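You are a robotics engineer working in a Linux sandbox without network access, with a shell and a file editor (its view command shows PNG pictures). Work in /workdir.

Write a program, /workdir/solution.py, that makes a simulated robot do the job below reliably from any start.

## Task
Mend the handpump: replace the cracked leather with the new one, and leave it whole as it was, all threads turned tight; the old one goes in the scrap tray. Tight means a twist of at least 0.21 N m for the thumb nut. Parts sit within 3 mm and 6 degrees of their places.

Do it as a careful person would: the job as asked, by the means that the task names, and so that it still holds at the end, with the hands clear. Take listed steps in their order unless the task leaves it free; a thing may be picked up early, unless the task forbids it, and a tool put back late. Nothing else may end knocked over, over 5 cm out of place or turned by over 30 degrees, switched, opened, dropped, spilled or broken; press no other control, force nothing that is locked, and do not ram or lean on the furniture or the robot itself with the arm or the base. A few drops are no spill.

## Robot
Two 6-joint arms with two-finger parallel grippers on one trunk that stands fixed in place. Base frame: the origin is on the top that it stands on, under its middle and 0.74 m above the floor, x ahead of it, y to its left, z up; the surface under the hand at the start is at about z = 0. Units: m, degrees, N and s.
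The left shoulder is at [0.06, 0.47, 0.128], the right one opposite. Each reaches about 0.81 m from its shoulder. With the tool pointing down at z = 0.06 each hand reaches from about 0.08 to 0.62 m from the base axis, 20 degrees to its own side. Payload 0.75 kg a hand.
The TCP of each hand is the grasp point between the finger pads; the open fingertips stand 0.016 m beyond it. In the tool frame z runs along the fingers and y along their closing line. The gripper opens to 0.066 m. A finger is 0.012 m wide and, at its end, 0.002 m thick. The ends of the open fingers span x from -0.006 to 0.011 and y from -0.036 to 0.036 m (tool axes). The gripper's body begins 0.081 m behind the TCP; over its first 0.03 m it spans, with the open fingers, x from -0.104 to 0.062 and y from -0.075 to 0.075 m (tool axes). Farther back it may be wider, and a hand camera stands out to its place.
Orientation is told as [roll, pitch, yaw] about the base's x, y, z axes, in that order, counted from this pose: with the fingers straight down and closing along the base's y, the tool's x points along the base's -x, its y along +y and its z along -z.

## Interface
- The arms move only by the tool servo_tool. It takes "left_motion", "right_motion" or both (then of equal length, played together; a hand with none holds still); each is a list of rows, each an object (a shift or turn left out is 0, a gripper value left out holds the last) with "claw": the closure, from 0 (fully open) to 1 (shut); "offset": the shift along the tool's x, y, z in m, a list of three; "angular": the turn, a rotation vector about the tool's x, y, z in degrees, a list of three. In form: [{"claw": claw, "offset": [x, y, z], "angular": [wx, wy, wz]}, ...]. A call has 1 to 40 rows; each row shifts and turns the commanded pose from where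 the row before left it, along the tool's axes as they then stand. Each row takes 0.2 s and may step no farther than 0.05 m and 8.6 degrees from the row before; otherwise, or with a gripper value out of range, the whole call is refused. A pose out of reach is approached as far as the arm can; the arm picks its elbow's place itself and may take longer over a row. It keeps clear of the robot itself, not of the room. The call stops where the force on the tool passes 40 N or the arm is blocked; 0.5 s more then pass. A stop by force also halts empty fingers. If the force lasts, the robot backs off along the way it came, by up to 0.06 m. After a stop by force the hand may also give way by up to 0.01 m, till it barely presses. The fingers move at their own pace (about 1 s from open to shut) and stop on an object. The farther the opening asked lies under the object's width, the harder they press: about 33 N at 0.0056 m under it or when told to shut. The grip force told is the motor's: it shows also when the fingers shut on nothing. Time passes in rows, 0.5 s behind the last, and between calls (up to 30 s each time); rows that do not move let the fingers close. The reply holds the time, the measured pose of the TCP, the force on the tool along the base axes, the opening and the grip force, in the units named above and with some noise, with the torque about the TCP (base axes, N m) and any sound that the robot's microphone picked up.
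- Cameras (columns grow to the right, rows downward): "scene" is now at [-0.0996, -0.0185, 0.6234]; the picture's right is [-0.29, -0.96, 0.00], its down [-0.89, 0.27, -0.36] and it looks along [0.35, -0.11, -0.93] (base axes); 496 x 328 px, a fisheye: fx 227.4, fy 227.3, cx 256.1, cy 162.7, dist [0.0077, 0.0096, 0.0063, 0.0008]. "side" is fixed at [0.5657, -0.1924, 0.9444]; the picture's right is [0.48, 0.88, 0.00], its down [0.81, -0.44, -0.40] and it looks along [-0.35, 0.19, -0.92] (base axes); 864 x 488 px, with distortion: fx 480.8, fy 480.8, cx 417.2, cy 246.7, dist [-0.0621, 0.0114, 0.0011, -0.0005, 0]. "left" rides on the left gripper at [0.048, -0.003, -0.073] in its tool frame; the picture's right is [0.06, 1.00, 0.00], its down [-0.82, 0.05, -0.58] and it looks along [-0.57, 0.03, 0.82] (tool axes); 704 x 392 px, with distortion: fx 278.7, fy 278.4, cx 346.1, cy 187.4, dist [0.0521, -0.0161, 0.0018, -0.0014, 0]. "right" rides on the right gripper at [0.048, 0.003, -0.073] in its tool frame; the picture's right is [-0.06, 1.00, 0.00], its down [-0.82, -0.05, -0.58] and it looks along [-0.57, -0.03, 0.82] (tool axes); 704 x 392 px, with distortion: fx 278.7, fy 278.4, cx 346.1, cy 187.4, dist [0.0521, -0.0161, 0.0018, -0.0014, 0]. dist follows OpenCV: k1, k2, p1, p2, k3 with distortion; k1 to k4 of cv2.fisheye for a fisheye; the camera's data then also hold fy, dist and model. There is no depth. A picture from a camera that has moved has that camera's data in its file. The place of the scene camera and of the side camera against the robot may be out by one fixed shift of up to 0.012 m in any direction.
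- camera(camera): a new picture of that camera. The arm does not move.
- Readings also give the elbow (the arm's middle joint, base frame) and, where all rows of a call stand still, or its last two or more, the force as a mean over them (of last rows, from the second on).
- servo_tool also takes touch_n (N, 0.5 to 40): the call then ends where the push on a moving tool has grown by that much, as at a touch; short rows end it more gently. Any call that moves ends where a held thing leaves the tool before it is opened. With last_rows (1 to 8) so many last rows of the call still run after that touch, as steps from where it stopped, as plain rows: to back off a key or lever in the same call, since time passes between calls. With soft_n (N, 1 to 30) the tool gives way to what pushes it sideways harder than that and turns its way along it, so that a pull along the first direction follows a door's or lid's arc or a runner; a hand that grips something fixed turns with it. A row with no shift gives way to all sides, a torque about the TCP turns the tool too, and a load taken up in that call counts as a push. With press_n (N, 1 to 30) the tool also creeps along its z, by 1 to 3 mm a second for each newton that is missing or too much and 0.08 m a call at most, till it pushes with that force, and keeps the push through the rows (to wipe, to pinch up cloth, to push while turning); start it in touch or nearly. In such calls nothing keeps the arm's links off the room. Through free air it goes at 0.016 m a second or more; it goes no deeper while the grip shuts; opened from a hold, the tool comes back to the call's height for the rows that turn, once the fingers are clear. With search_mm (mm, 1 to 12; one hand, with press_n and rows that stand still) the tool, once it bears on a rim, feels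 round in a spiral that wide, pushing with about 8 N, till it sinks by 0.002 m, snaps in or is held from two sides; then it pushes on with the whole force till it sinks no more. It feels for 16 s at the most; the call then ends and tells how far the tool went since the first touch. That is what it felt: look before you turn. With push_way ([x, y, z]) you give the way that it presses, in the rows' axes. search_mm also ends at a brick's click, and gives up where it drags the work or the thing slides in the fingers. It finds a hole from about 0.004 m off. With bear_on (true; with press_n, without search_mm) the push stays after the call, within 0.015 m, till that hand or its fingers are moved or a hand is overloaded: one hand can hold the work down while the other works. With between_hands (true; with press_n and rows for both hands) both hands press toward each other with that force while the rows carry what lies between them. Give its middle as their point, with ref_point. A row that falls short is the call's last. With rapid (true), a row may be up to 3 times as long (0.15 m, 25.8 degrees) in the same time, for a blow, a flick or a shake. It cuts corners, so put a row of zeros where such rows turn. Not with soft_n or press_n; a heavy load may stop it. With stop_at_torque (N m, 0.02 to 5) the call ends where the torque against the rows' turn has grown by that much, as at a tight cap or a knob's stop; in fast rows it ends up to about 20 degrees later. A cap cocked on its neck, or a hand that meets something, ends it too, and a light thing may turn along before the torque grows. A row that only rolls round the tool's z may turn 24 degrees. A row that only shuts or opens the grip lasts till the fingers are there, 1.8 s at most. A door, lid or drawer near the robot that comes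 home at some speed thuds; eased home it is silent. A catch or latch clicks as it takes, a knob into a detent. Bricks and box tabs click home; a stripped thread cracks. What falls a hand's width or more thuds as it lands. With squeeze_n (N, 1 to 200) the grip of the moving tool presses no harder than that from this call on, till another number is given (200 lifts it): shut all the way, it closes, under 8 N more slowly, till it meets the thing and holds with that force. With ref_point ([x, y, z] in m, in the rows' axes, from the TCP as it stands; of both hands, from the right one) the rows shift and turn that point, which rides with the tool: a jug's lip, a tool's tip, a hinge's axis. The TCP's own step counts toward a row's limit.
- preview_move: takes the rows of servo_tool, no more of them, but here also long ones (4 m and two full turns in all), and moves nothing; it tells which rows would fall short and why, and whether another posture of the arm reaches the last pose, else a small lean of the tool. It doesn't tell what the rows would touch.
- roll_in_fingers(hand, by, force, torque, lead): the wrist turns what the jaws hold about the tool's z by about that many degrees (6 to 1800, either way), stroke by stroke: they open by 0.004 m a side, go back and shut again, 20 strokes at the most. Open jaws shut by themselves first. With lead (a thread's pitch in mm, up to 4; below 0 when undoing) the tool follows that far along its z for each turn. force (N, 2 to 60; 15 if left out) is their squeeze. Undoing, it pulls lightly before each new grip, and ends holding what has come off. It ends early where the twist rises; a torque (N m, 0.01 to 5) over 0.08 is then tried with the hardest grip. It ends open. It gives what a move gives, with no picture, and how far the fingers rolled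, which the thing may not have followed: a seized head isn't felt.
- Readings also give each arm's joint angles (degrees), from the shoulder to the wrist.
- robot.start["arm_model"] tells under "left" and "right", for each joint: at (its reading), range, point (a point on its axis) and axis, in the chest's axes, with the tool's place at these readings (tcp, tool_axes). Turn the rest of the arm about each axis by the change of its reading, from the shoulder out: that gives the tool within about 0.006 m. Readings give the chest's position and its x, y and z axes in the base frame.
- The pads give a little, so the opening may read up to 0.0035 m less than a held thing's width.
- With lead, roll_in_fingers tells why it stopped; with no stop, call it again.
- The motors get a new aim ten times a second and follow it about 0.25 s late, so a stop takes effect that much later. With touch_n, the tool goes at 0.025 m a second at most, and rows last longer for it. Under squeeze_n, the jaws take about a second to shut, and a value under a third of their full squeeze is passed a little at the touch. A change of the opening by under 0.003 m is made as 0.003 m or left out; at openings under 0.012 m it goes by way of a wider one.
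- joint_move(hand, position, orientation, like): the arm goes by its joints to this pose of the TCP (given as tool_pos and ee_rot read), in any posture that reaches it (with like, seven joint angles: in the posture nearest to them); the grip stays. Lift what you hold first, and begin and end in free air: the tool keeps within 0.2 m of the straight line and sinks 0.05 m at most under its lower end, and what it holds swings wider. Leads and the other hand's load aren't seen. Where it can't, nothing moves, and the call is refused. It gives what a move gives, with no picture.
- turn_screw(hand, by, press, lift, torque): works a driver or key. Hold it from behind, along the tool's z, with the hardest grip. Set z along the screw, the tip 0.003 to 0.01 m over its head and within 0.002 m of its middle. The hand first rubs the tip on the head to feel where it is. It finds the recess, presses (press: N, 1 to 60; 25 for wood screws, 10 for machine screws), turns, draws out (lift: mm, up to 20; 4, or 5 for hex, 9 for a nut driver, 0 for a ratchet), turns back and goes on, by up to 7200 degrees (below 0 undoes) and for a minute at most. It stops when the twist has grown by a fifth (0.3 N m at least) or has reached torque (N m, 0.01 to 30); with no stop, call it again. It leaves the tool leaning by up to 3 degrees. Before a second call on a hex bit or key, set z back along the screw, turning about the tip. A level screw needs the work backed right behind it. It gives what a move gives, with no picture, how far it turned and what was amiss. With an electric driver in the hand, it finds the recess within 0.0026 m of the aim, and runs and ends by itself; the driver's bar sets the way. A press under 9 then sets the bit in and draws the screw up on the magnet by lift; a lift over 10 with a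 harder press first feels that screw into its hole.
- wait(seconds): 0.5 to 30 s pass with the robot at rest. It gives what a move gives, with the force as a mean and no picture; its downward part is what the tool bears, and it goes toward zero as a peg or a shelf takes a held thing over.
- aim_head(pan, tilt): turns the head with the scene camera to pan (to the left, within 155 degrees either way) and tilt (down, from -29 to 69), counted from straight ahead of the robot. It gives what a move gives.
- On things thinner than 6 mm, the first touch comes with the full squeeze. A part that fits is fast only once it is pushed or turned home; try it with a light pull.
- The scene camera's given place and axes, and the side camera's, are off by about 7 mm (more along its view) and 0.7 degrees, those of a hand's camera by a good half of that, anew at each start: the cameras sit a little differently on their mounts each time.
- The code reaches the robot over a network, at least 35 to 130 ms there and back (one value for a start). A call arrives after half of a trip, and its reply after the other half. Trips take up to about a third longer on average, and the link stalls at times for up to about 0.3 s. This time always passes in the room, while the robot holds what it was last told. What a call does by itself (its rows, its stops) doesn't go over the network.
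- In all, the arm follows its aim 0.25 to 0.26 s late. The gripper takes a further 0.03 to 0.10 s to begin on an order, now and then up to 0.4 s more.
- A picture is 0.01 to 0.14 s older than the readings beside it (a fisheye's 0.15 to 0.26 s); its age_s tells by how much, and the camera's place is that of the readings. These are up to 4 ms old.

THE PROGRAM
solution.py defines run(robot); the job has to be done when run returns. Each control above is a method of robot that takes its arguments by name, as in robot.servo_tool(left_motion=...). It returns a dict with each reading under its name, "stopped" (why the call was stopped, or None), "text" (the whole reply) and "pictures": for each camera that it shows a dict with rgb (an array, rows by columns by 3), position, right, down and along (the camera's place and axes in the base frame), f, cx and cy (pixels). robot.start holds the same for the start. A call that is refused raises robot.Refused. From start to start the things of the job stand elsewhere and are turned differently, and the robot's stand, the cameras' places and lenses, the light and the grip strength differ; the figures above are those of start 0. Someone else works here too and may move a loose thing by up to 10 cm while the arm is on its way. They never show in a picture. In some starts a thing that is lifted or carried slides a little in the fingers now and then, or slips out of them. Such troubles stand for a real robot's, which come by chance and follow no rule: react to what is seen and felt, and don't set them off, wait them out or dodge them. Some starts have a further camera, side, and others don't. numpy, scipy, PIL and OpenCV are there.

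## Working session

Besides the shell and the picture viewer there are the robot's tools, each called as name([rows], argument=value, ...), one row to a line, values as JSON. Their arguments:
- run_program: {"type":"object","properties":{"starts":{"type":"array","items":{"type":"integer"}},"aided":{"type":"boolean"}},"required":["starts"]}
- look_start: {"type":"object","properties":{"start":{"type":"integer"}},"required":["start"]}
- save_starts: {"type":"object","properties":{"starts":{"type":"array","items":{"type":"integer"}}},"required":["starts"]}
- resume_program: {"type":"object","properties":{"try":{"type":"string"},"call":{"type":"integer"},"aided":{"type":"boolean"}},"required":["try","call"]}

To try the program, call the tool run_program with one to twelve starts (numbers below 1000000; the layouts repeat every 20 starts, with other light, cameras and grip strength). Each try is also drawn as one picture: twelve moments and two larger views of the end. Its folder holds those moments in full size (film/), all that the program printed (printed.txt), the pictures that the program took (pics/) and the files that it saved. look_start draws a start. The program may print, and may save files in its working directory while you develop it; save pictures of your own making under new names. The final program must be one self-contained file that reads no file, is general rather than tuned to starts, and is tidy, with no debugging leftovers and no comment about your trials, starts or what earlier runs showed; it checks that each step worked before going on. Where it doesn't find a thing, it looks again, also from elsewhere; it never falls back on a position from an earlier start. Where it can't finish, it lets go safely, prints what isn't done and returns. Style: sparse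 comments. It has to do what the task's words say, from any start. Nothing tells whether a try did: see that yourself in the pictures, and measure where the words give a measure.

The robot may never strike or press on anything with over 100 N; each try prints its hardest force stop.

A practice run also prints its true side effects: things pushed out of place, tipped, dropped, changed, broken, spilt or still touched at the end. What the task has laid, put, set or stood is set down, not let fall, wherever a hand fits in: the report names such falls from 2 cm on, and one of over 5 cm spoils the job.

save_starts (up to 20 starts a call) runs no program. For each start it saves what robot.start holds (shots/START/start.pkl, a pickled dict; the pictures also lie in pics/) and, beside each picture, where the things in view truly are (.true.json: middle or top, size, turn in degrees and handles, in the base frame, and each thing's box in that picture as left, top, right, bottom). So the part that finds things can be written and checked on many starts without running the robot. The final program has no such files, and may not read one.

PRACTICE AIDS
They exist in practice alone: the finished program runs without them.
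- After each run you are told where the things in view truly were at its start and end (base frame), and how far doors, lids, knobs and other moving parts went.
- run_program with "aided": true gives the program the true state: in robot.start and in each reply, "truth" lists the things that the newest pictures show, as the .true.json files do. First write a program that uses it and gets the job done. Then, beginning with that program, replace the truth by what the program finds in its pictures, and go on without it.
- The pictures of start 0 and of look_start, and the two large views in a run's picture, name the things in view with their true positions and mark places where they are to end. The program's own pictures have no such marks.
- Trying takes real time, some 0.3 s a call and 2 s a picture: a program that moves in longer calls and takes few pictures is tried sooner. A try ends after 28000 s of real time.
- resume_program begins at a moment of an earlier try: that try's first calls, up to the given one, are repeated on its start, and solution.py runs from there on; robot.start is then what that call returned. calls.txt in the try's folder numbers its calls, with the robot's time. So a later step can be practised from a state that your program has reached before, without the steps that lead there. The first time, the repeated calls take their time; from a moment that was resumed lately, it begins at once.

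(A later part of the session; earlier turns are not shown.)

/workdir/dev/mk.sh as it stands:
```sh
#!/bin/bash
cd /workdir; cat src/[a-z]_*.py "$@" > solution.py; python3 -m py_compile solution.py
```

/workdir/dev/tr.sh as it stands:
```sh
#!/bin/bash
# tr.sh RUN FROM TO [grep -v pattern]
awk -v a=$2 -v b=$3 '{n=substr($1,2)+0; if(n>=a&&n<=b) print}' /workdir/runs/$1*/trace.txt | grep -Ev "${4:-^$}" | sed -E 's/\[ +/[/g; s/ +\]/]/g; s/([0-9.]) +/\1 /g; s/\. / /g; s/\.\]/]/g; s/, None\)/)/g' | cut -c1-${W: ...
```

```bash
cd /workdir; dev/mk.sh; cat src/c_kin.py src/d_rig.py; python3 -m pyflakes solution.py 2>&1 | head
```

```text
# ---------------------------------------------------------------- the arm's joints

LINKS = np.array([(0, 0, 0), (0, 0, 0), (0.0595, 0, 0.3), (0, 0, 0.2), (0, 0, 0.1), (0, 0, 0.1048), (0, 0, 0.095)])
MASSES = ((1, (0.02, 0, 0.2), 0.8), (2, (0, 0, 0.1), 0.32), (3, (0, 0, 0.05), 0.41), (4, (0, 0, 0.04), 0.11), (5, (-0.015, 0, 0), 0.6))


def spin(axis, angle):
    c, s = np.cos(np.radians(angle)), np.sin(np.radians(angle))
    return np.array([[c, 0, s], [0, 1, 0], [-s, 0, c]] if axis == 'y' else [[c, -s, 0], [s, c, 0], [0, 0, 1]])


class Chain:
    def __init__(self, start, hand):
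        model = start['arm_model'][hand]
        self.shoulder = np.add(start['chest position'], model['point'][1])
        self.sense = np.sign(model['axis'][0][2])
        self.limits = np.delete(model['range'], 2, 0).T

    def frames(self, joints):
        """The frames of the six links and of the tool."""
        frame, out = pose(self.shoulder), []
        for link, axis, angle in zip(LINKS, 'zyyzyzz', [*joints, 0]):
            frame = frame @ pose(link, spin(axis, angle * self.sense if axis == 'z' else angle))
            out.append(frame)
        return out

    def axes(self, frames):
        return np.array([f[:3, 1] if axis == 'y' else f[:3, 2] * self.sense for f, axis in zip(frames, 'zyyzyz')])

    def jacobian(self, frames):
        """How the tool moves for each degree of each joint."""
        axes = self.axes(frames)
        return np.c_[np.radians(np.cross(axes, frames[6][:3, 3] - [f[:3, 3] for f in frames[:6]])), axes].T

    def loads(self, frames):
        """The torque of the arm's weight at each joint."""
        places = np.array([apply(frames[link], place) for link, place, _ in MASSES])
        forces = np.array([-9.81 * mass * Z for _, _, mass in MASSES])
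        return np.array([np.cross(places[max(k - 1, 0):] - frames[k][:3, 3], forces[max(k - 1, 0):]).sum(0) @ axis
                         for k, axis in enumerate(self.axes(frames))])

    def solve(self, tool, near):
        """The joint angles for a tool pose that lie nearest to `near`, or None out of reach."""
        wrist = apply(tool, [0, 0, -LINKS[5:, 2].sum()]) - self.shoulder
        upper, fore, length = norm(LINKS[2]), LINKS[3:5, 2].sum(), norm(wrist)
        if not 0.1 < length < upper + fore - 1e-5:
            return None
        crank = np.degrees(np.arctan2(LINKS[2, 0], LINKS[2, 2]))
        bend = np.degrees(np.arccos((length ** 2 - upper ** 2 - fore ** 2) / (2 * upper * fore)))
        rise = np.degrees(np.arccos((length ** 2 + upper ** 2 - fore ** 2) / (2 * upper * length)))
        swing, lift = heading(wrist), np.degrees(np.arccos(wrist[2] / length)) - rise - crank
        rest = (spin('z', swing) @ spin('y', lift + bend + crank)).T @ tool[:3, :3]
        roll, pitch, twist = heading(rest[:2, 2]), np.degrees(np.arccos(np.clip(rest[2, 2], -1, 1))), heading(rest[2, :2] * [-1, 1])
        options = [np.array([swing * self.sense, lift, bend + crank, (roll + flip) * self.sense, pitch * sign, (twist + flip) * self.sense])
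                   for flip, sign in ((0, 1), (180, -1))]
        return min((near + wrap(option - near) for option in options), key=lambda joints: np.abs(joints - near)[3:5].sum())

    def room(self, joints):
        """Degrees left to the end of a joint, the stretched elbow, the straight wrist or the hand's bracket meeting the forearm."""
        return min((joints - self.limits[0]).min(), (self.limits[1] - joints).min(), joints[2] - 20, joints[4] - 10,
                   max(101 - joints[4], 135 - abs(joints[5])))


# ---------------------------------------------------------------- the robot, and where its hands truly are

FULL_OPENING = 0.066
SOFTNESS = np.array([0, 0.2, 0.145, 0.7, 0.7, 0])  # how far a joint sags from its aim for each N m
DRAG = np.array([0.1, 0.95, 0.33, 0.1, 0.15, 0.12])  # how far a joint that has slid trails its aim
JUMP = np.array([0.12, 0.24, 0.18, 0.3, 0.3, 0.3])  # the least that a sticking joint moves
LEVERS = np.array([8.0, 8.0, 6.0, 3.5, 3.5, 0.8])  # mm at the fingers for each degree
NEUTRAL = np.array([0.0, 0, 60, 0, 90, 0])
SHOULDER, WRIST = np.eye(6)[[1, 5]]
ARM_DOUBT = np.r_[1.2, 1.0, 1.0, 2.5, 2.5, 2.5, 0.003, 0.003, 0.004, 0.3, 0.3, 0.3, 0.1, 0.1, [0.001] * 3, [0.15] * 3]
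DOUBT = np.r_[0.015, 0.015, 2.0, ARM_DOUBT, ARM_DOUBT]
OFFSETS, MOUNT, SAG, REST = slice(0, 6), slice(6, 12), slice(12, 14), slice(14, 20)


class Rig:
    """Keeps a Kalman filter over the pump's place and each arm's errors, fed by the fits of the pictures.

    An arm's errors: an offset of each joint, the camera's seat on the hand, the sag of shoulder and
    elbow under load, and a rest that holds only near the present pose. Poses are in the pump's frame.
    """

    def __init__(self, robot):
        self.robot, self.reply = robot, robot.start
        self.state, self.cover = np.zeros(len(DOUBT)), np.diag(DOUBT ** 2)
        self.arms = [Arm(self, hand, 3 + k * len(ARM_DOUBT)) for k, hand in enumerate(HANDS)]
        for arm in self.arms:
            arm.errors[SAG] = 0.03, 0.2

    def call(self, name, **arguments):
        try:
            reply = getattr(self.robot, name)(**arguments)
        except self.robot.Refused as refusal:
            raise Trouble(f'the robot refused a call ({refusal})')
        if 'left_tool_pos' in reply:
            self.reply = reply
            for arm in self.arms:
                arm.read(arm.told(reply))
        return reply

    def picture(self, camera):
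        return Picture(self.call('camera', camera=camera)['pictures'][camera])

    def base(self):
        """The robot's base frame."""
        return inv(pose((*self.state[:2], 0), spin('z', self.state[2])))

    def learn(self, predict, fit_with, accept):
        """Fits the pose that predict() gives from the state, and takes the result in if it is accepted."""
        frame, slope = predict(), np.zeros((6, len(self.state)))
        for k, step in enumerate(0.01 * DOUBT):
            self.state[k] += step
            slope[:, k] = gap(predict(), frame) / step
            self.state[k] -= step
        cover = slope @ self.cover @ slope.T
        fit = fit_with(frame, cover)
        if not accept(fit):
            return False
        gain = self.cover @ slope.T @ np.linalg.inv(cover)
        self.state += gain @ gap(fit.frame, frame)
        self.cover -= gain @ (cover - fit.cover) @ gain.T
        self.cover = (self.cover + self.cover.T) / 2
        return True


class Arm:
    def __init__(self, rig, hand, first):
        self.rig, self.hand, self.chain = rig, hand, Chain(rig.reply, hand)
        self.span = slice(first, first + len(ARM_DOUBT))
        self.seat, self.held = None, None
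        self.bias, self.drag = np.zeros(6), DRAG
        self.read(self.told(rig.reply))
        self.restart()
        self.seen_at = self.joints
        self.home = self.chain.solve(pose((0.24, 0.42 * np.sign(self.chain.shoulder[1]), 0.32), DOWN), NEUTRAL)

    @property
    def errors(self):
        return self.rig.state[self.span]

    @property
    def opening(self):
        return self.rig.reply[self.hand + '_grip_width']

    @property
    def force(self):
        """The upward force on the tool and its load."""
        return self.rig.reply[self.hand + '_wrist_force'][2] + self.burden

    @property
    def torque(self):
        """The twist against turning clockwise."""
        return self.rig.reply[self.hand + '_ft_torque'][2]

    @property
    def burden(self):
        return self.held.weight if self.held else 0

    def told(self, reply):
        turn = Rotation.from_euler('xyz', reply[self.hand + '_ee_rot'], degrees=True).as_matrix()
        return pose(reply[self.hand + '_tool_pos'], turn @ DOWN)

    def read(self, tool):
        near = np.delete(self.rig.reply[self.hand + '_joint angles'], 2)
        joints = self.chain.solve(tool, near)
        self.joints = near if joints is None else joints
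        self.load = self.torques(self.joints)[1:3]

    def torques(self, joints):
        frames = self.chain.frames(joints)
        return self.chain.loads(frames) - self.burden * np.degrees(self.chain.jacobian(frames)[2])

    def bend(self):
        return self.errors[OFFSETS] + np.r_[0, self.errors[SAG] * self.load, 0, 0, 0]

    def frames(self, joints):
        """Where the links and the tool truly are at these readings."""
        frames = self.chain.frames(joints + self.bend())
        return self.rig.base() @ np.array(frames[:6] + [nudged(frames[6], self.errors[REST])])

    def tool(self):
        return self.frames(self.joints)[6]

    def mount(self):
        return nudged(self.seat, self.errors[MOUNT])

    def camera(self):
        return self.tool() @ self.mount()

    def joints_for(self, tool, near=NEUTRAL):
        """The readings at which the tool truly is at that pose, or None."""
        bend = self.bend()
        joints = self.chain.solve(nudged(inv(self.rig.base()) @ tool, -self.errors[REST]), near + bend)
        return None if joints is None else joints - bend

    def forget(self):
        """Lets the local rest of the error fade by how far the arm went since its last picture."""
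        share = np.exp(-(0.02 + norm((self.joints - self.seen_at) * LEVERS) / 80))
        rest = np.arange(self.span.start, self.span.stop)[REST]
        self.rig.state[rest] *= share
        self.rig.cover[rest] *= share
        self.rig.cover[:, rest] *= share
        self.rig.cover[rest, rest] += (1 - share ** 2) * ARM_DOUBT[REST] ** 2
        self.seen_at = self.joints

    def picture(self):
        picture = self.rig.picture(self.hand)
        if self.seat is None:
            self.seat = inv(self.told(self.rig.reply)) @ picture.told
        self.forget()
        return picture

    def send(self, aims, rest=0, **options):
        """Commands a chain of joint aims, one row each, then some still rows. Tells what stopped it, if anything."""
        tools = [self.chain.frames(joints)[6] for joints in [self.aim] + aims]
        steps = [inv(a) @ b for a, b in zip(tools, tools[1:])] + [np.eye(4)] * rest
        rows = [{'offset': step[:3, 3].tolist(), 'angular': rotvec(step).tolist()} for step in steps]
        for first in range(0, len(rows), 40):
            reply = self.rig.call('servo_tool', **{self.hand + '_motion': rows[first:first + 40]}, **options)
            self.aim = aims[min(first + 40, len(aims)) - 1]
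            stop = reply['stopped'] or ('out of reach' in reply['text'] and 'out of reach')
            if stop:
                self.restart()
            self.check_grip()
            if stop:
                return stop
        return None

    def check_grip(self):
        if self.held and self.opening < 0.4 * self.held.grip.width:
            thing = self.let_go()
            thing.lost = True
            raise Trouble(f'the {thing.name} slipped out of the fingers')

    def restart(self):
        """After a stop the robot holds the tool where it is."""
        self.aim = self.holding_aim(self.joints)

    def holding_aim(self, joints):
        return joints + self.bias - SOFTNESS * self.torques(joints)

    def anchor(self):
        """In free air, sets the robot's commanded pose outright, since rows only shift it and it drifts."""
        aim = self.holding_aim(self.joints)
        tool = self.chain.frames(aim)[6]
        angles = Rotation.from_matrix(tool[:3, :3] @ DOWN).as_euler('xyz', degrees=True)
        with contextlib.suppress(Trouble):
            self.rig.call('joint_move', hand=self.hand, position=tool[:3, 3].tolist(), orientation=angles.tolist(),
                          like=np.insert(aim, 2, 0).tolist())
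            self.aim = aim
        self.check_grip()

    def follow(self, path, rest=1, free=True):
        """Goes along joint readings, aiming each joint ahead by its sag and friction.

        In free air the lag that is left at the end corrects both, and nothing may stop the arm.
        """
        aims, joints, start, way = [], self.joints, self.joints, np.zeros(6)
        for point in path:
            going = np.abs(point - joints) > 0.3 * JUMP
            way, joints = np.where(going, np.sign(point - joints), way), np.where(going, point, joints)
            aims.append(self.holding_aim(joints) + way * self.drag)
        if len(path) == 1:
            aims[0] += way * np.maximum(0.3 * JUMP - way * (aims[0] - self.aim), 0)
        stop = self.send(aims, rest)
        if free:
            if stop:
                raise Trouble(f'the {self.hand} arm was stopped ({stop})')
            lag = self.aim - self.holding_aim(self.joints)
            slid = (way != 0) & (np.abs(self.joints - start) > 0.5 * JUMP)
            excess = np.where(slid, lag - way * self.drag, lag - np.clip(lag, -self.drag - JUMP, self.drag + JUMP))
            self.bias = self.bias + 0.45 * excess
            self.drag = np.clip(self.drag + 0.25 * way * excess, 0.4 * DRAG, 1.8 * DRAG)
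        return stop

    def move(self, goal, pace=0.01, rest=1, free=True):
        """Goes straight to a pose."""
        start, path = self.tool(), [self.joints]
        way = gap(goal, start)
        count = int(np.ceil(max(norm(way[:3]) / pace, norm(way[3:]) / 5, 1)))
        for k in range(count):
            path.append(self.joints_for(nudged(start, way * (k + 1) / count), path[-1]))
            if path[-1] is None or self.chain.room(path[-1]) < 0:
                raise Trouble(f'the {self.hand} arm does not reach far enough')
        return self.follow(path[1:], rest, free)

    def settle(self, goal, side=0.6, height=1.5, turn=0.8, point=(0, 0, 0), tries=12):
        """Brings a point of the tool to where it is at the goal pose, within so many mm and degrees.

        Each try moves those joints whose jumps are likely to leave the least error.
        """
        if norm(gap(goal, self.tool()) / [0.004, 0.004, 0.004, 3, 3, 3]) > 1:
            self.move(goal)
        scale = 1 / np.array([side / 1000, side / 1000, height / 1000, turn, turn, turn])
        for attempt in range(tries):
            frames = self.frames(self.joints)
            frames[6] = frames[6] @ pose(point)
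            miss = gap(goal @ pose(point), frames[6]) * scale
            if max(norm(miss[:2]), abs(miss[2]), norm(miss[3:])) < 1 + 0.05 * attempt:
                return
            slope, options = self.chain.jacobian(frames) * scale[:, None], []
            for chosen in np.array(list(itertools.product((0, 1), repeat=6)))[1:]:
                move = np.linalg.lstsq(slope * chosen, miss, rcond=1e-4)[0]
                move = chosen * np.sign(move) * np.clip(np.abs(move), JUMP, 4)
                options.append((norm(miss - slope @ move) ** 2 + norm(slope * chosen * 0.4 * JUMP) ** 2, move))
            move = min(options, key=lambda option: option[0])[1]
            count = int(max(np.abs(move * LEVERS).max() / 10, np.abs(move).sum() / 5)) + 1
            self.follow([self.joints + move * (k + 1) / count for k in range(count)])

    def push(self, goal, step=0.002, force=10):
        """Goes straight up or down to a pose in short steps, unless something holds it back. Tells how far it stays from it."""
        left = goal[2, 3] - self.tool()[2, 3]
        way, left = np.sign(left), abs(left)
        short = left
        for _ in range(int(left / step) + 10):
            short = max(min(short, left) - step, left - 0.014)
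            stop = self.move(shifted(goal, -way * short * Z), step / 2, rest=2, free=False)
            left = way * (goal[2, 3] - self.tool()[2, 3])
            if stop or left < 0.0005 or -way * self.force > force:
                break
        return left

    def raised(self, goal, height):
        """The pose from which the shoulder alone brings the tool down by this height to the goal."""
        joints = self.joints_for(goal, self.joints)
        if joints is None:
            raise Trouble(f'the {self.hand} arm does not reach far enough')
        return self.frames(joints + SHOULDER * height / self.chain.jacobian(self.frames(joints))[2, 1])[6]

    def dip(self, level):
        """Sinks to a level by the shoulder alone, so that the other joints stay as they stick."""
        first = max(self.aim[1], self.holding_aim(self.joints)[1] + self.drag[1] - 0.3)
        for aim in first + 0.2 * np.arange(1, 14):
            stop = self.send([self.aim + SHOULDER * (aim - self.aim[1])], 2)
            if stop or self.force > 10 or self.tool()[2, 3] < level:
                break

    def feel_in(self):
        """Presses lightly down and feels round until the held thing slides onto its pin."""
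        self.rig.call('servo_tool', **{self.hand + '_motion': [{}, {}]}, press_n=8, search_mm=4, push_way=(-self.tool()[2, :3]).tolist())
        self.restart()
        self.check_grip()

    def rise(self, height, way=Z):
        """Goes straight up or out or, where the arm is too short for that, lifts by the shoulder."""
        top = self.joints_for(shifted(self.tool(), height * way), self.joints)
        if top is not None and self.chain.room(top) > 2:
            return self.move(shifted(self.tool(), height * way), 0.006, free=False)
        lift = SHOULDER * height / self.chain.jacobian(self.frames(self.joints))[2, 1]
        return self.follow([self.joints + lift * share for share in np.linspace(0.2, 1, 5)], free=False)

    def relax(self):
        self.follow([self.joints], free=False)

    def twist(self, angle, pace=20, **options):
        """Turns the last joint alone, until it stands so far clockwise."""
        way = WRIST * (angle * self.chain.sense - self.aim[5])
        count = int(abs(way[5]) / pace) + 1
        return self.send([self.aim + way * (k + 1) / count for k in range(count)], **options)

    def open(self, width, squeeze=200):
        claw = float(np.clip(1 - width / FULL_OPENING, 0, 1))
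        if self.rig.call('servo_tool', **{self.hand + '_motion': [{'claw': claw}]}, squeeze_n=squeeze)['stopped']:
            self.restart()

    def hold(self, thing):
        thing.frame, thing.holder, thing.seated, self.held = inv(self.tool()) @ thing.frame, self, False, thing

    def let_go(self):
        thing = self.held
        thing.frame, thing.holder, self.held = thing.pose, None, None
        return thing
python3.13: No module named pyflakes
```

```bash
cd /workdir; dev/mk.sh dev/dbg.py; cat dev/sum.py
```

```text
import sys,re,glob
for pat in sys.argv[1:]:
  for d in sorted(glob.glob(f'/workdir/runs/{pat}*/')):
    T=open(d+'trace.txt').read().split('\n'); out=[]; cur=None; seen=set(); extra=[]
    for l in T:
        m=re.match(r'#(\d+) +(\S+) ?(.*)',l)
        if not m: continue
        n,k,r=m.groups()
        if k=='TROUBLE' and n not in seen: seen.add(n); extra.append(f'#{n} {r[4:44]}')
        if k=='feel_in': extra.append(f'#{n} feel '+re.sub(r' +',' ',r.split('F')[0][3:]).strip())
        if k=='tighten': cur=[r[0].upper()+'#'+n]; out.append(cur)
        elif k in('undo','carry','run_down'): cur=None
        elif k=='twist' and cur is not None:
            a=float(r.split()[2]); t=float(re.search(r'T\[.*?, .*?, (.*?)\]',r).group(1)); g=float(re.search(r' g(-?\d+)',r).group(1))
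            if g>10: cur.append((a,t))
    print(d.split('/')[-2],'|'.join(extra))
    print('    ',' '.join('%s:%.0f°,%s'%(c[0],sum(max(b[0]-a[0],0) for a,b in zip(c[1:],c[2:])),'/'.join('%.0f'%(100*t) for a,t in c[1:][-4:-1])) for c in out))
```

run_program(starts=[200,201,202,203,204,205,206,207,208,209,210,211])

```text
start 200: the program ran to its end; ended at 2092 s after 1274 calls; force stops 0; side effects: none; picture: runs/034_start200/film.png
truly, at the start (base frame, m): new leather middle [0.441, -0.169, 0.023], turned -101.0 degrees; pump barrel middle [0.354, 0.05, 0.09], turned -90.0 degrees; thumb nut middle [0.375, 0.114, 0.15], turned -90.0 degrees; thumb nut middle [0.375, -0.014, 0.15], turned -90.0 degrees; lift pump scrap top [0.31, -0.283, 0.004], turned -85.0 degrees; pump plunger middle [0.375, 0.05, 0.117], slid to -0.0 (shut 0.0, open 0.04); scrap tray middle [0.31, -0.283, 0.013], turned -85.0 degrees; peg board middle [0.441, -0.169, 0.012], turned -101.0 degrees; handpump leaflet middle [0.622, -0.105, 0.133], turned -94.0 degrees
truly, at the end (base frame, m): new leather middle [0.375, 0.049, 0.045], turned 75.0 degrees; pump barrel middle [0.353, 0.051, 0.09], turned -90.0 degrees; thumb nut middle [0.375, 0.114, 0.15], turned -173.0 degrees; thumb nut middle [0.375, -0.014, 0.15], turned -12.0 degrees; cracked leather middle [0.314, -0.282, 0.007], turned 16.0 degrees; lift pump scrap top [0.312, -0.279, 0.004], turned -84.0 degrees; scrap tray middle [0.312, -0.279, 0.013], turned -84.0 degrees; pump plunger middle [0.375, 0.051, 0.117], slid to -0.0 (shut 0.0, open 0.04)
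truly, parts that move: pump plunger slides from 0 (shut) to 40 (open) mm: -0 at the start, -0 to 1.7 on the way, -0 at the end
Trying again: the new leather does not go down into its place
Trying again: the right arm does not reach far enough
Trying again: the robot refused a call (row 1 steps farther than a row can; nothing moved)
The pump is mended.
calls 1273 pictures 158 cpu 135

start 201: the program ran to its end; ended at 1630 s after 1047 calls; force stops 0; side effects: none; picture: runs/034_start201/film.png
truly, at the start (base frame, m): new leather middle [0.278, -0.088, 0.023], turned -93.0 degrees; pump barrel middle [0.254, 0.1, 0.09], turned -90.0 degrees; thumb nut middle [0.275, 0.164, 0.15], turned -90.0 degrees; thumb nut middle [0.275, 0.036, 0.15], turned -90.0 degrees; lift pump scrap top [0.145, -0.215, 0.004], turned -68.0 degrees; pump plunger middle [0.275, 0.1, 0.117], slid to -0.0 (shut 0.0, open 0.04); peg board middle [0.278, -0.088, 0.012], turned -93.0 degrees; handpump leaflet middle [0.452, -0.259, 0.133], turned -97.0 degrees; scrap tray middle [0.145, -0.215, 0.013], turned -68.0 degrees
truly, at the end (base frame, m): new leather middle [0.275, 0.099, 0.045], turned 16.0 degrees; pump barrel middle [0.253, 0.101, 0.09], turned -90.0 degrees; thumb nut middle [0.275, 0.164, 0.15], turned -171.0 degrees; thumb nut middle [0.275, 0.036, 0.15], turned -76.0 degrees; cracked leather middle [0.143, -0.212, 0.007], turned -134.0 degrees; lift pump scrap top [0.144, -0.21, 0.004], turned -69.0 degrees; handpump leaflet middle [0.452, -0.259, 0.133], turned -97.0 degrees; pump plunger middle [0.275, 0.101, 0.117], slid to -0.0 (shut 0.0, open 0.04); scrap tray middle [0.144, -0.21, 0.013], turned -69.0 degrees
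truly, parts that move: pump plunger slides from 0 (shut) to 40 (open) mm: -0 at the start, -0 to 1.5 on the way, -0 at the end
The pump is mended.
calls 1047 pictures 142 cpu 115

start 202: the program ran to its end; ended at 1935 s after 1224 calls; force stops 0; side effects: none; picture: runs/034_start202/film.png
truly, at the start (base frame, m): new leather middle [0.212, -0.077, 0.023], turned -121.0 degrees; pump barrel middle [0.204, 0.1, 0.09], turned -90.0 degrees; thumb nut middle [0.225, 0.164, 0.15], turned -90.0 degrees; thumb nut middle [0.225, 0.036, 0.15], turned -90.0 degrees; lift pump scrap top [0.222, -0.252, 0.004], turned -96.0 degrees; pump plunger middle [0.225, 0.1, 0.117], slid to -0.0 (shut 0.0, open 0.04); handpump leaflet middle [0.44, -0.199, 0.133], turned -104.0 degrees; peg board middle [0.212, -0.077, 0.012], turned -121.0 degrees; scrap tray middle [0.222, -0.252, 0.013], turned -96.0 degrees
truly, at the end (base frame, m): new leather middle [0.225, 0.1, 0.045], turned -55.0 degrees; pump barrel middle [0.203, 0.101, 0.09], turned -90.0 degrees; thumb nut middle [0.225, 0.164, 0.15], turned -40.0 degrees; thumb nut middle [0.225, 0.036, 0.15], turned -116.0 degrees; cracked leather middle [0.224, -0.248, 0.007], turned -165.0 degrees; lift pump scrap top [0.224, -0.247, 0.004], turned -97.0 degrees; scrap tray middle [0.224, -0.247, 0.013], turned -97.0 degrees; pump plunger middle [0.225, 0.101, 0.117], slid to -0.0 (shut 0.0, open 0.04); handpump leaflet middle [0.44, -0.199, 0.133], turned -104.0 degrees
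truly, parts that move: pump plunger slides from 0 (shut) to 40 (open) mm: -0 at the start, -0 to 1.3 on the way, -0 at the end
Trying again: the barrel slipped out of the fingers
Trying again: the new leather does not go down into its place
Trying again: the left hand cannot bring the new leather there
Trying again: the new leather slipped out of the fingers
The pump is mended.
calls 1224 pictures 162 cpu 166

start 203: the program ran to its end; ended at 1639 s after 1047 calls; force stops 0; side effects: none; picture: runs/034_start203/film.png
truly, at the start (base frame, m): new leather middle [0.253, -0.145, 0.023], turned -70.0 degrees; pump barrel middle [0.254, 0.1, 0.09], turned -90.0 degrees; thumb nut middle [0.275, 0.164, 0.15], turned -90.0 degrees; thumb nut middle [0.275, 0.036, 0.15], turned -90.0 degrees; lift pump scrap top [0.128, -0.118, 0.004], turned -74.0 degrees; pump plunger middle [0.275, 0.1, 0.117], slid to -0.0 (shut 0.0, open 0.04); peg board middle [0.253, -0.145, 0.012], turned -70.0 degrees; handpump leaflet middle [0.513, -0.139, 0.133], turned -102.0 degrees; scrap tray middle [0.128, -0.118, 0.013], turned -74.0 degrees
truly, at the end (base frame, m): new leather middle [0.276, 0.099, 0.045], turned 8.0 degrees; pump barrel middle [0.253, 0.101, 0.09], turned -90.0 degrees; thumb nut middle [0.275, 0.164, 0.15], turned -136.0 degrees; thumb nut middle [0.275, 0.036, 0.15], turned -131.0 degrees; cracked leather middle [0.132, -0.117, 0.007], turned -47.0 degrees; lift pump scrap top [0.128, -0.118, 0.004], turned -74.0 degrees; pump plunger middle [0.275, 0.101, 0.117], slid to -0.0 (shut 0.0, open 0.04); peg board middle [0.253, -0.145, 0.012], turned -70.0 degrees; scrap tray middle [0.128, -0.118, 0.013], turned -74.0 degrees
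truly, parts that move: pump plunger slides from 0 (shut) to 40 (open) mm: -0 at the start, -0 to 1.5 on the way, -0 at the end
Trying again: the left arm does not reach far enough
Trying again: the left arm does not reach far enough
The pump is mended.
calls 1047 pictures 146 cpu 125

start 204: the program ran to its end; ended at 1800 s after 1094 calls; force stops 0; side effects: none; picture: runs/034_start204/film.png
truly, at the start (base frame, m): new leather middle [0.307, -0.149, 0.023], turned -91.0 degrees; pump barrel middle [0.254, 0.05, 0.09], turned -90.0 degrees; thumb nut middle [0.275, 0.114, 0.15], turned -90.0 degrees; thumb nut middle [0.275, -0.014, 0.15], turned -90.0 degrees; lift pump scrap top [0.234, -0.282, 0.004], turned -83.0 degrees; pump plunger middle [0.275, 0.05, 0.117], slid to -0.0 (shut 0.0, open 0.04); peg board middle [0.307, -0.149, 0.012], turned -91.0 degrees; scrap tray middle [0.234, -0.282, 0.013], turned -83.0 degrees; handpump leaflet middle [0.487, -0.3, 0.133], turned -80.0 degrees
truly, at the end (base frame, m): new leather middle [0.275, 0.051, 0.045], turned 0.0 degrees; pump barrel middle [0.254, 0.049, 0.09], turned -90.0 degrees; thumb nut middle [0.275, 0.114, 0.15], turned 158.0 degrees; thumb nut middle [0.275, -0.014, 0.15], turned 114.0 degrees; cracked leather middle [0.238, -0.281, 0.007], turned -45.0 degrees; lift pump scrap top [0.234, -0.282, 0.004], turned -83.0 degrees; scrap tray middle [0.234, -0.282, 0.013], turned -83.0 degrees; handpump leaflet middle [0.487, -0.3, 0.133], turned -80.0 degrees; peg board middle [0.307, -0.149, 0.012], turned -91.0 degrees; pump plunger middle [0.276, 0.049, 0.117], slid to -0.0 (shut 0.0, open 0.04)
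truly, parts that move: pump plunger slides from 0 (shut) to 40 (open) mm: -0 at the start, -0 to 1.5 on the way, -0 at the end
The pump is mended.
calls 1094 pictures 143 cpu 117

start 205: the program ran to its end; ended at 1894 s after 1174 calls; force stops 1, the hardest at 41 N; side effects: none; picture: runs/034_start205/film.png
truly, at the start (base frame, m): new leather middle [0.229, -0.095, 0.023], turned -107.0 degrees; pump barrel middle [0.204, 0.1, 0.09], turned -90.0 degrees; thumb nut middle [0.225, 0.164, 0.15], turned -90.0 degrees; thumb nut middle [0.225, 0.036, 0.15], turned -90.0 degrees; lift pump scrap top [0.115, -0.245, 0.004], turned -96.0 degrees; pump plunger middle [0.225, 0.1, 0.117], slid to -0.0 (shut 0.0, open 0.04); handpump leaflet middle [0.455, -0.056, 0.133], turned -108.0 degrees; peg board middle [0.229, -0.095, 0.012], turned -107.0 degrees; scrap tray middle [0.115, -0.245, 0.013], turned -96.0 degrees
truly, at the end (base frame, m): new leather middle [0.225, 0.1, 0.045], turned -16.0 degrees; pump barrel middle [0.203, 0.101, 0.09], turned -90.0 degrees; thumb nut middle [0.225, 0.164, 0.15], turned -167.0 degrees; thumb nut middle [0.225, 0.036, 0.15], turned 47.0 degrees; cracked leather middle [0.116, -0.24, 0.007], turned 30.0 degrees; lift pump scrap top [0.116, -0.24, 0.004], turned -96.0 degrees; pump plunger middle [0.225, 0.101, 0.117], slid to 0.0002 (shut 0.0, open 0.04); scrap tray middle [0.116, -0.24, 0.013], turned -96.0 degrees
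truly, parts that move: pump plunger slides from 0 (shut) to 40 (open) mm: -0 at the start, -0 to 1.4 on the way, 0.2 at the end
Trying again: the new leather does not go down into its place
Trying again: the left arm was stopped (stopped in row 2 (left hand): the force on the tool passed its limit at 41 N (the readings are from after the stop); the commanded pose is now the measured one)
The pump is mended.
calls 1174 pictures 157 cpu 143

start 206: the program ran to its end; ended at 1997 s after 1322 calls; force stops 1, the hardest at 42 N; side effects: none; picture: runs/034_start206/film.png
truly, at the start (base frame, m): new leather middle [0.419, -0.126, 0.023], turned -76.0 degrees; pump barrel middle [0.354, 0.05, 0.09], turned -90.0 degrees; thumb nut middle [0.375, 0.114, 0.15], turned -90.0 degrees; thumb nut middle [0.375, -0.014, 0.15], turned -90.0 degrees; lift pump scrap top [0.317, -0.278, 0.004], turned -102.0 degrees; pump plunger middle [0.375, 0.05, 0.117], slid to -0.0 (shut 0.0, open 0.04); peg board middle [0.419, -0.126, 0.012], turned -76.0 degrees; scrap tray middle [0.317, -0.278, 0.013], turned -102.0 degrees; handpump leaflet middle [0.637, -0.142, 0.133], turned -82.0 degrees
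truly, at the end (base frame, m): new leather middle [0.376, 0.051, 0.045], turned -91.0 degrees; pump barrel middle [0.354, 0.05, 0.09], turned -90.0 degrees; thumb nut middle [0.375, 0.114, 0.15], turned -8.0 degrees; thumb nut middle [0.375, -0.014, 0.15], turned 110.0 degrees; cracked leather middle [0.316, -0.281, 0.007], turned 16.0 degrees; lift pump scrap top [0.316, -0.283, 0.004], turned -102.0 degrees; scrap tray middle [0.316, -0.283, 0.013], turned -102.0 degrees; pump plunger middle [0.376, 0.05, 0.117], slid to -0.0 (shut 0.0, open 0.04)
truly, parts that move: pump plunger slides from 0 (shut) to 40 (open) mm: -0 at the start, -0 to 1.1 on the way, -0 at the end
Trying again: the fingers lost the right thumb nut
The pump is mended.
calls 1322 pictures 150 cpu 117

start 207: the program ran to its end; ended at 1693 s after 1044 calls; force stops 0; side effects: none; picture: runs/034_start207/film.png
truly, at the start (base frame, m): new leather middle [0.197, -0.085, 0.023], turned -51.0 degrees; pump barrel middle [0.254, 0.1, 0.09], turned -90.0 degrees; thumb nut middle [0.275, 0.164, 0.15], turned -90.0 degrees; thumb nut middle [0.275, 0.036, 0.15], turned -90.0 degrees; lift pump scrap top [0.26, -0.241, 0.004], turned -69.0 degrees; pump plunger middle [0.275, 0.1, 0.117], slid to -0.0 (shut 0.0, open 0.04); peg board middle [0.197, -0.085, 0.012], turned -51.0 degrees; scrap tray middle [0.26, -0.241, 0.013], turned -69.0 degrees; handpump leaflet middle [0.515, -0.185, 0.133], turned -105.0 degrees
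truly, at the end (base frame, m): new leather middle [0.275, 0.099, 0.045], turned 60.0 degrees; pump barrel middle [0.253, 0.1, 0.09], turned -90.0 degrees; thumb nut middle [0.275, 0.164, 0.15], turned -33.0 degrees; thumb nut middle [0.275, 0.036, 0.15], turned -117.0 degrees; cracked leather middle [0.259, -0.238, 0.007], turned 106.0 degrees; lift pump scrap top [0.259, -0.237, 0.004], turned -69.0 degrees; scrap tray middle [0.259, -0.237, 0.013], turned -69.0 degrees; pump plunger middle [0.275, 0.1, 0.118], slid to 0.0008 (shut 0.0, open 0.04); handpump leaflet middle [0.515, -0.185, 0.133], turned -105.0 degrees
truly, parts that move: pump plunger slides from 0 (shut) to 40 (open) mm: -0 at the start, -0 to 1.7 on the way, 0.8 at the end
The pump is mended.
calls 1044 pictures 140 cpu 119

start 208: the program ran to its end; ended at 1699 s after 1087 calls; force stops 0; side effects: none; picture: runs/034_start208/film.png
truly, at the start (base frame, m): new leather middle [0.285, -0.072, 0.023], turned -115.0 degrees; pump barrel middle [0.254, 0.1, 0.09], turned -90.0 degrees; thumb nut middle [0.275, 0.164, 0.15], turned -90.0 degrees; thumb nut middle [0.275, 0.036, 0.15], turned -90.0 degrees; lift pump scrap top [0.302, -0.259, 0.004], turned -87.0 degrees; pump plunger middle [0.275, 0.1, 0.117], slid to -0.0 (shut 0.0, open 0.04); peg board middle [0.285, -0.072, 0.012], turned -115.0 degrees; scrap tray middle [0.302, -0.259, 0.013], turned -87.0 degrees; handpump leaflet middle [0.501, -0.259, 0.133], turned -86.0 degrees
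truly, at the end (base frame, m): new leather middle [0.276, 0.1, 0.045], turned 45.0 degrees; pump barrel middle [0.254, 0.099, 0.09], turned -90.0 degrees; thumb nut middle [0.275, 0.164, 0.15], turned 2.0 degrees; thumb nut middle [0.275, 0.036, 0.15], turned 174.0 degrees; cracked leather middle [0.299, -0.265, 0.007], turned -150.0 degrees; lift pump scrap top [0.303, -0.263, 0.004], turned -86.0 degrees; scrap tray middle [0.303, -0.263, 0.013], turned -86.0 degrees; pump plunger middle [0.275, 0.099, 0.117], slid to -0.0 (shut 0.0, open 0.04); handpump leaflet middle [0.501, -0.259, 0.133], turned -86.0 degrees
truly, parts that move: pump plunger slides from 0 (shut) to 40 (open) mm: -0 at the start, -0 to 1.3 on the way, -0 at the end
The pump is mended.
calls 1087 pictures 141 cpu 116

start 209: the program ran to its end; ended at 1678 s after 1020 calls; force stops 0; side effects: none; picture: runs/034_start209/film.png
truly, at the start (base frame, m): new leather middle [0.246, -0.068, 0.023], turned -68.0 degrees; pump barrel middle [0.154, 0.1, 0.09], turned -90.0 degrees; thumb nut middle [0.175, 0.164, 0.15], turned -90.0 degrees; thumb nut middle [0.175, 0.036, 0.15], turned -90.0 degrees; lift pump scrap top [0.214, -0.238, 0.004], turned -125.0 degrees; pump plunger middle [0.175, 0.1, 0.117], slid to -0.0 (shut 0.0, open 0.04); handpump leaflet middle [0.408, -0.058, 0.133], turned -92.0 degrees; peg board middle [0.246, -0.068, 0.012], turned -68.0 degrees; scrap tray middle [0.214, -0.238, 0.013], turned -125.0 degrees
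truly, at the end (base frame, m): new leather middle [0.175, 0.099, 0.045], turned -76.0 degrees; pump barrel middle [0.154, 0.1, 0.09], turned -90.0 degrees; thumb nut middle [0.175, 0.164, 0.15], turned 1.0 degrees; thumb nut middle [0.175, 0.036, 0.15], turned -105.0 degrees; cracked leather middle [0.209, -0.237, 0.007], turned -5.0 degrees; lift pump scrap top [0.213, -0.239, 0.004], turned -125.0 degrees; scrap tray middle [0.213, -0.239, 0.013], turned -125.0 degrees; pump plunger middle [0.176, 0.1, 0.117], slid to -0.0 (shut 0.0, open 0.04); enamel mug middle [0.469, 0.657, 0.043], turned 110.0 degrees
truly, parts that move: pump plunger slides from 0 (shut) to 40 (open) mm: -0 at the start, -0 to 1.5 on the way, -0 at the end
Trying again: the left thumb nut slipped out of the fingers
The pump is mended.
calls 1020 pictures 142 cpu 136

start 210: the program ran to its end; ended at 1788 s after 1128 calls; force stops 0; side effects: none; picture: runs/034_start210/film.png
truly, at the start (base frame, m): new leather middle [0.308, -0.123, 0.023], turned -61.0 degrees; pump barrel middle [0.304, 0.05, 0.09], turned -90.0 degrees; thumb nut middle [0.325, 0.114, 0.15], turned -90.0 degrees; thumb nut middle [0.325, -0.014, 0.15], turned -90.0 degrees; lift pump scrap top [0.368, -0.272, 0.004], turned -102.0 degrees; pump plunger middle [0.325, 0.05, 0.117], slid to -0.0 (shut 0.0, open 0.04); peg board middle [0.308, -0.123, 0.012], turned -61.0 degrees; scrap tray middle [0.368, -0.272, 0.013], turned -102.0 degrees; handpump leaflet middle [0.575, -0.299, 0.133], turned -96.0 degrees
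truly, at the end (base frame, m): new leather middle [0.325, 0.051, 0.045], turned -135.0 degrees; pump barrel middle [0.304, 0.049, 0.09], turned -90.0 degrees; thumb nut middle [0.325, 0.114, 0.15], turned -34.0 degrees; thumb nut middle [0.325, -0.014, 0.15], turned 117.0 degrees; cracked leather middle [0.368, -0.266, 0.007], turned 136.0 degrees; lift pump scrap top [0.37, -0.267, 0.004], turned -102.0 degrees; scrap tray middle [0.37, -0.267, 0.013], turned -102.0 degrees; handpump leaflet middle [0.575, -0.299, 0.133], turned -96.0 degrees; pump plunger middle [0.326, 0.049, 0.117], slid to -0.0 (shut 0.0, open 0.04); peg board middle [0.308, -0.123, 0.012], turned -61.0 degrees
truly, parts that move: pump plunger slides from 0 (shut) to 40 (open) mm: -0 at the start, -0 to 1.1 on the way, -0 at the end
The pump is mended.
calls 1128 pictures 147 cpu 113

start 211: the program ran to its end; ended at 1705 s after 1085 calls; force stops 0; side effects: none; picture: runs/034_start211/film.png
truly, at the start (base frame, m): new leather middle [0.222, -0.113, 0.023], turned -100.0 degrees; pump barrel middle [0.204, 0.1, 0.09], turned -90.0 degrees; thumb nut middle [0.225, 0.164, 0.15], turned -90.0 degrees; thumb nut middle [0.225, 0.036, 0.15], turned -90.0 degrees; lift pump scrap top [0.138, -0.223, 0.004], turned -89.0 degrees; pump plunger middle [0.225, 0.1, 0.117], slid to -0.0 (shut 0.0, open 0.04); handpump leaflet middle [0.437, -0.222, 0.133], turned -73.0 degrees; scrap tray middle [0.138, -0.223, 0.013], turned -89.0 degrees; peg board middle [0.222, -0.113, 0.012], turned -100.0 degrees
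truly, at the end (base frame, m): new leather middle [0.225, 0.1, 0.045], turned 15.0 degrees; pump barrel middle [0.203, 0.101, 0.09], turned -90.0 degrees; thumb nut middle [0.225, 0.164, 0.15], turned -173.0 degrees; thumb nut middle [0.225, 0.036, 0.15], turned -178.0 degrees; cracked leather middle [0.136, -0.226, 0.007], turned -150.0 degrees; lift pump scrap top [0.138, -0.228, 0.004], turned -89.0 degrees; handpump leaflet middle [0.437, -0.222, 0.133], turned -73.0 degrees; pump plunger middle [0.224, 0.101, 0.117], slid to -0.0 (shut 0.0, open 0.04); scrap tray middle [0.138, -0.228, 0.013], turned -89.0 degrees; peg board middle [0.222, -0.113, 0.012], turned -100.0 degrees
truly, parts that move: pump plunger slides from 0 (shut) to 40 (open) mm: -0 at the start, -0 to 1.5 on the way, -0 at the end
The pump is mended.
calls 1085 pictures 144 cpu 117
```

```bash
cd /workdir; python3 dev/sum.py 034
```

```text
034_start200 #531 new leather does not go down into its pl|#537 right arm does not reach far enough|#591 robot refused a call (row 1 steps farthe|#921 feel [ 2. -60.2 152.6]
     R#1035:188°,22/29/2 L#1095:331°,33/36/43 R#1197:3°,23/41/39 L#1241:6°,32/37/40
034_start201 
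     R#882:188°,26/39/3 L#943:115°,31/31/34 R#988:42°,29/33/33 L#1025:2°,46/45
034_start202 #319 barrel slipped out of the fingers|#540 new leather does not go down into its pl|#541 left hand cannot bring the new leather t|#589 new leather slipped out of the fingers|#771 feel [ 0.5 -0.4 46.6]|#776 feel [-0.1 2.2 23.8]|#843 feel [ 0.1 64.5 147.9]
     R#1042:263°,26/32/-1 L#1111:99°,27/32/34 R#1151:44°,28/32/33 L#1194:6°,31/38/49
034_start203 #395 left arm does not reach far enough|#396 left arm does not reach far enough|#525 feel [-0.6 0.5 41.9]|#810 feel [ -0.2 -64. 148.2]
     R#873:268°,24/27/1 L#941:182°,34/39/32 R#989:37°,29/34/36 L#1024:4°,32/41/35
034_start204 #496 feel [-0.6 -0.7 41.9]
     R#889:289°,26/30/6 L#958:204°,22/30/38 R#1023:40°,30/30/34 L#1066:4°,34/45/41
034_start205 #500 feel [ 0.6 -1.2 56.6]|#503 new leather does not go down into its pl|#531 left arm was stopped (stopped in row 2 (
     R#980:253°,25/26/5 L#1050:168°,31/31/38 R#1104:19°,27/33/37 L#1141:22°,23/35/41
034_start206 #349 fingers lost the right thumb nut
     R#1067:363°,25/27/-5 L#1190:139°,28/34/39 R#1241:23°,29/29/35 L#1287:20°,29/28/38
034_start207 
     R#865:263°,23/31/-2 L#936:222°,6/46/40 R#988:22°,28/32/33 L#1018:7°,24/32/44
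034_start208 #500 feel [ 1.3 -0.1 42. ]|#701 feel [ 0.4 64.2 148.3]|#818 feel [ -0.4 -63.6 149.1]
     R#892:300°,25/29/-4 L#964:157°,29/34/45 R#1015:34°,29/31/38 L#1058:5°,29/33/42
034_start209 #155 left thumb nut slipped out of the finger|#778 feel [ 0.1 -64.3 148.6]
     R#850:164°,25/27/-7 L#908:202°,21/30/40 R#966:13°,30/30/36 L#994:2°,32/52
034_start210 
     R#921:363°,25/25/-11 L#1005:137°,30/34/38 R#1050:33°,30/24/29 L#1099:14°,-2/38/48
034_start211 #643 feel [ 1.8 -1.8 28.7]
     R#907:164°,23/30/-8 L#964:167°,30/33/34 R#1015:24°,32/31/38 L#1051:18°,25/34/36
```

```bash
cd /workdir; W=210 dev/tr.sh 034_start200 488 545 'learn|open|twist' | head -50; echo; W=210 dev/tr.sh 034_start200 586 592 'learn|open|twist| fit '
```

```text
#490 drive right 3 [69.3 -219.1 72.5] miss [-2.2 -0.3 -2.7] q [42 29 79 -8 71 99] bias [-0.08 0.27 -0.08 -0.07] drag [0.94 0.25]
#490 settle 0 [-2.2 -0.4 -2.5 -0.2 0.3 -0.1]
#491 fit new leather s0.92 n68 u0.4 d [-0.5 0.6 0.6 -0.1 -0 0.1] at [65.8 -217.7 19.6] tilt 0.1 
#493 settle 2 [-0.4 0.2 -0.4 -0.3 0.2 0.2]
#494 fit new leather s0.95 n79 u0.1 d [0 0.2 -0.1 -0 0 -0.1] at [65.8 -217.4 19.5] tilt 0.0 
#495 settle 1 [0.5 0.6 -0.6 0.1 -0.1 0.1]
#496 fit new leather s0.94 n91 u0.1 d [0 0 -0.1 -0 0.1 -0] at [65.8 -217.4 19.4] tilt 0.1 
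#497 settle 1 [0.6 0.5 0.9 0.4 -0.4 0]
#506 push h/lag/side/F -32.7/-2.7/1.7/-4 -28.4/-3.4/1.6/-4 -23.4/-3.4/1.4/-4 -17.8/-2.8/1.1/-3 -12.5/-2.5/0.8/-4 -8.2/-3.2/1.0/-4 -1.2/-1.2/0.5/-2 2.6/-2.4/0.6/-4
#507 fit new leather s0.88 n87 u0.3 d [0 0.2 -0 0 -0 -0] at [65.6 -217.7 57.1] tilt 0.2 
#507 put right new leather [0 0 42] 0.022 t=834
#512 drive right 5 [1.6 0.9 91.4] miss [-0.9 0.3 -0.3] q [58 50 36 3 80 -3] bias [0.23 0.14 0.17 0.05] drag [1.12 0.26]
#513 fit new leather s0.75 n66 u0.1 d [0.1 0 -0.1 -0 -0.1 0] at [0.8 -0.5 76.8] tilt 0.2 
#513 settle 0 [-1.3 0.8 -0.3 -0.2 0.1 -0]
#514 fit new leather s0.76 n66 u0.0 d [-0 -0 0 0 0.1 -0] at [1.3 -0.8 77.3] tilt 0.2 
#517 settle 3 [-0.5 -0.8 -0.6 -0.6 -0.4 0.1]
#518 fit new leather s0.73 n66 u0.1 d [-0 0 -0 -0 0.1 -0] at [0.5 0.8 71.6] tilt 0.7 
#524 settle 6 [0 -0.1 1.7 -0.2 -0.3 -0]
#525 fit new leather s0.75 n66 u0.1 d [0.1 0 -0 0.1 -0.2 -0.1] at [-0.1 0.4 65.3] tilt 0.6 
#529 dip 4 left -0.0 at [-0.3 -0 61] F[-2.6, -4.8, 1.1] T[-0.03, 0.08, 0.01] w41.8 g19
#530 push h/lag/side/F 24.2/3.2/0.9/12
#531 TROUBLE the new leather does not go down into its place
#531 TROUBLE the new leather does not go down into its place
#532 carry new leather [0 0 42] 0.022 t=872
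#532 put right new leather [0 0 42] 0.022 t=872
#536 drive right 4 [2.2 2 101.9] miss [-1.3 -0.5 -10.4] q [58 50 35 3 81 -3] bias [0.16 -0.17 -0 0.22] drag [1.14 0.23]
#537 fit new leather s0.48 n64 u1.5 d [1 0.2 -0.2 0.1 -3.9 0] at [0.6 -0.1 87.2] tilt 4.9 
#537 fit new leather s0.46 n64 u0.5 d [0.7 0.1 0.5 0.1 -5.1 0.7] at [0.9 0.3 86.7] tilt 6.1 
#537 TROUBLE the right arm does not reach far enough
#537 TROUBLE the right arm does not reach far enough
#538 carry new leather [0 0 42] 0.022 t=880
#538 put right new leather aside 0.0 t=880
#542 drive right 4 [-246.9 -148.9 52.1] miss [0.5 -2.3 -1.6] q [81 14 107 -0 60 141] bias [0.08 0.04 -0.05 0.03] drag [1.18 0.35]
#543 fit new leather s0.90 n78 u1.5 d [-0.8 -0.2 -0.1 -0 4.1 -0.1] at [-249.1 -146.1 37] tilt 4.4 
#545 settle 2 [-0.4 -0.4 -0.8 0.1 0.2 0.1]

#586 push h/lag/side/F -31.8/-1.8/0.5/-4 -29.8/-4.8/1.9/-5 -24.0/-4.0/1.6/-4 -19.2/-4.2/1.3/-4 -14.5/-4.5/2.0/-4 -7.7/-2.7/1.8/-4 -1.2/-1.2/1.3/-3 2.1/-2.9/1.6/-5
#587 put left new leather [0 0 42] 0.022 t=978
#591 TROUBLE the robot refused a call (row 1 steps farther than a row can; nothing moved)
#591 TROUBLE the robot refused a call (row 1 steps farther than a row can; nothing moved)
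#591 carry new leather [0 0 42] 0.022 t=1000
#591 put left new leather [0 0 42] 0.022 t=1000
```

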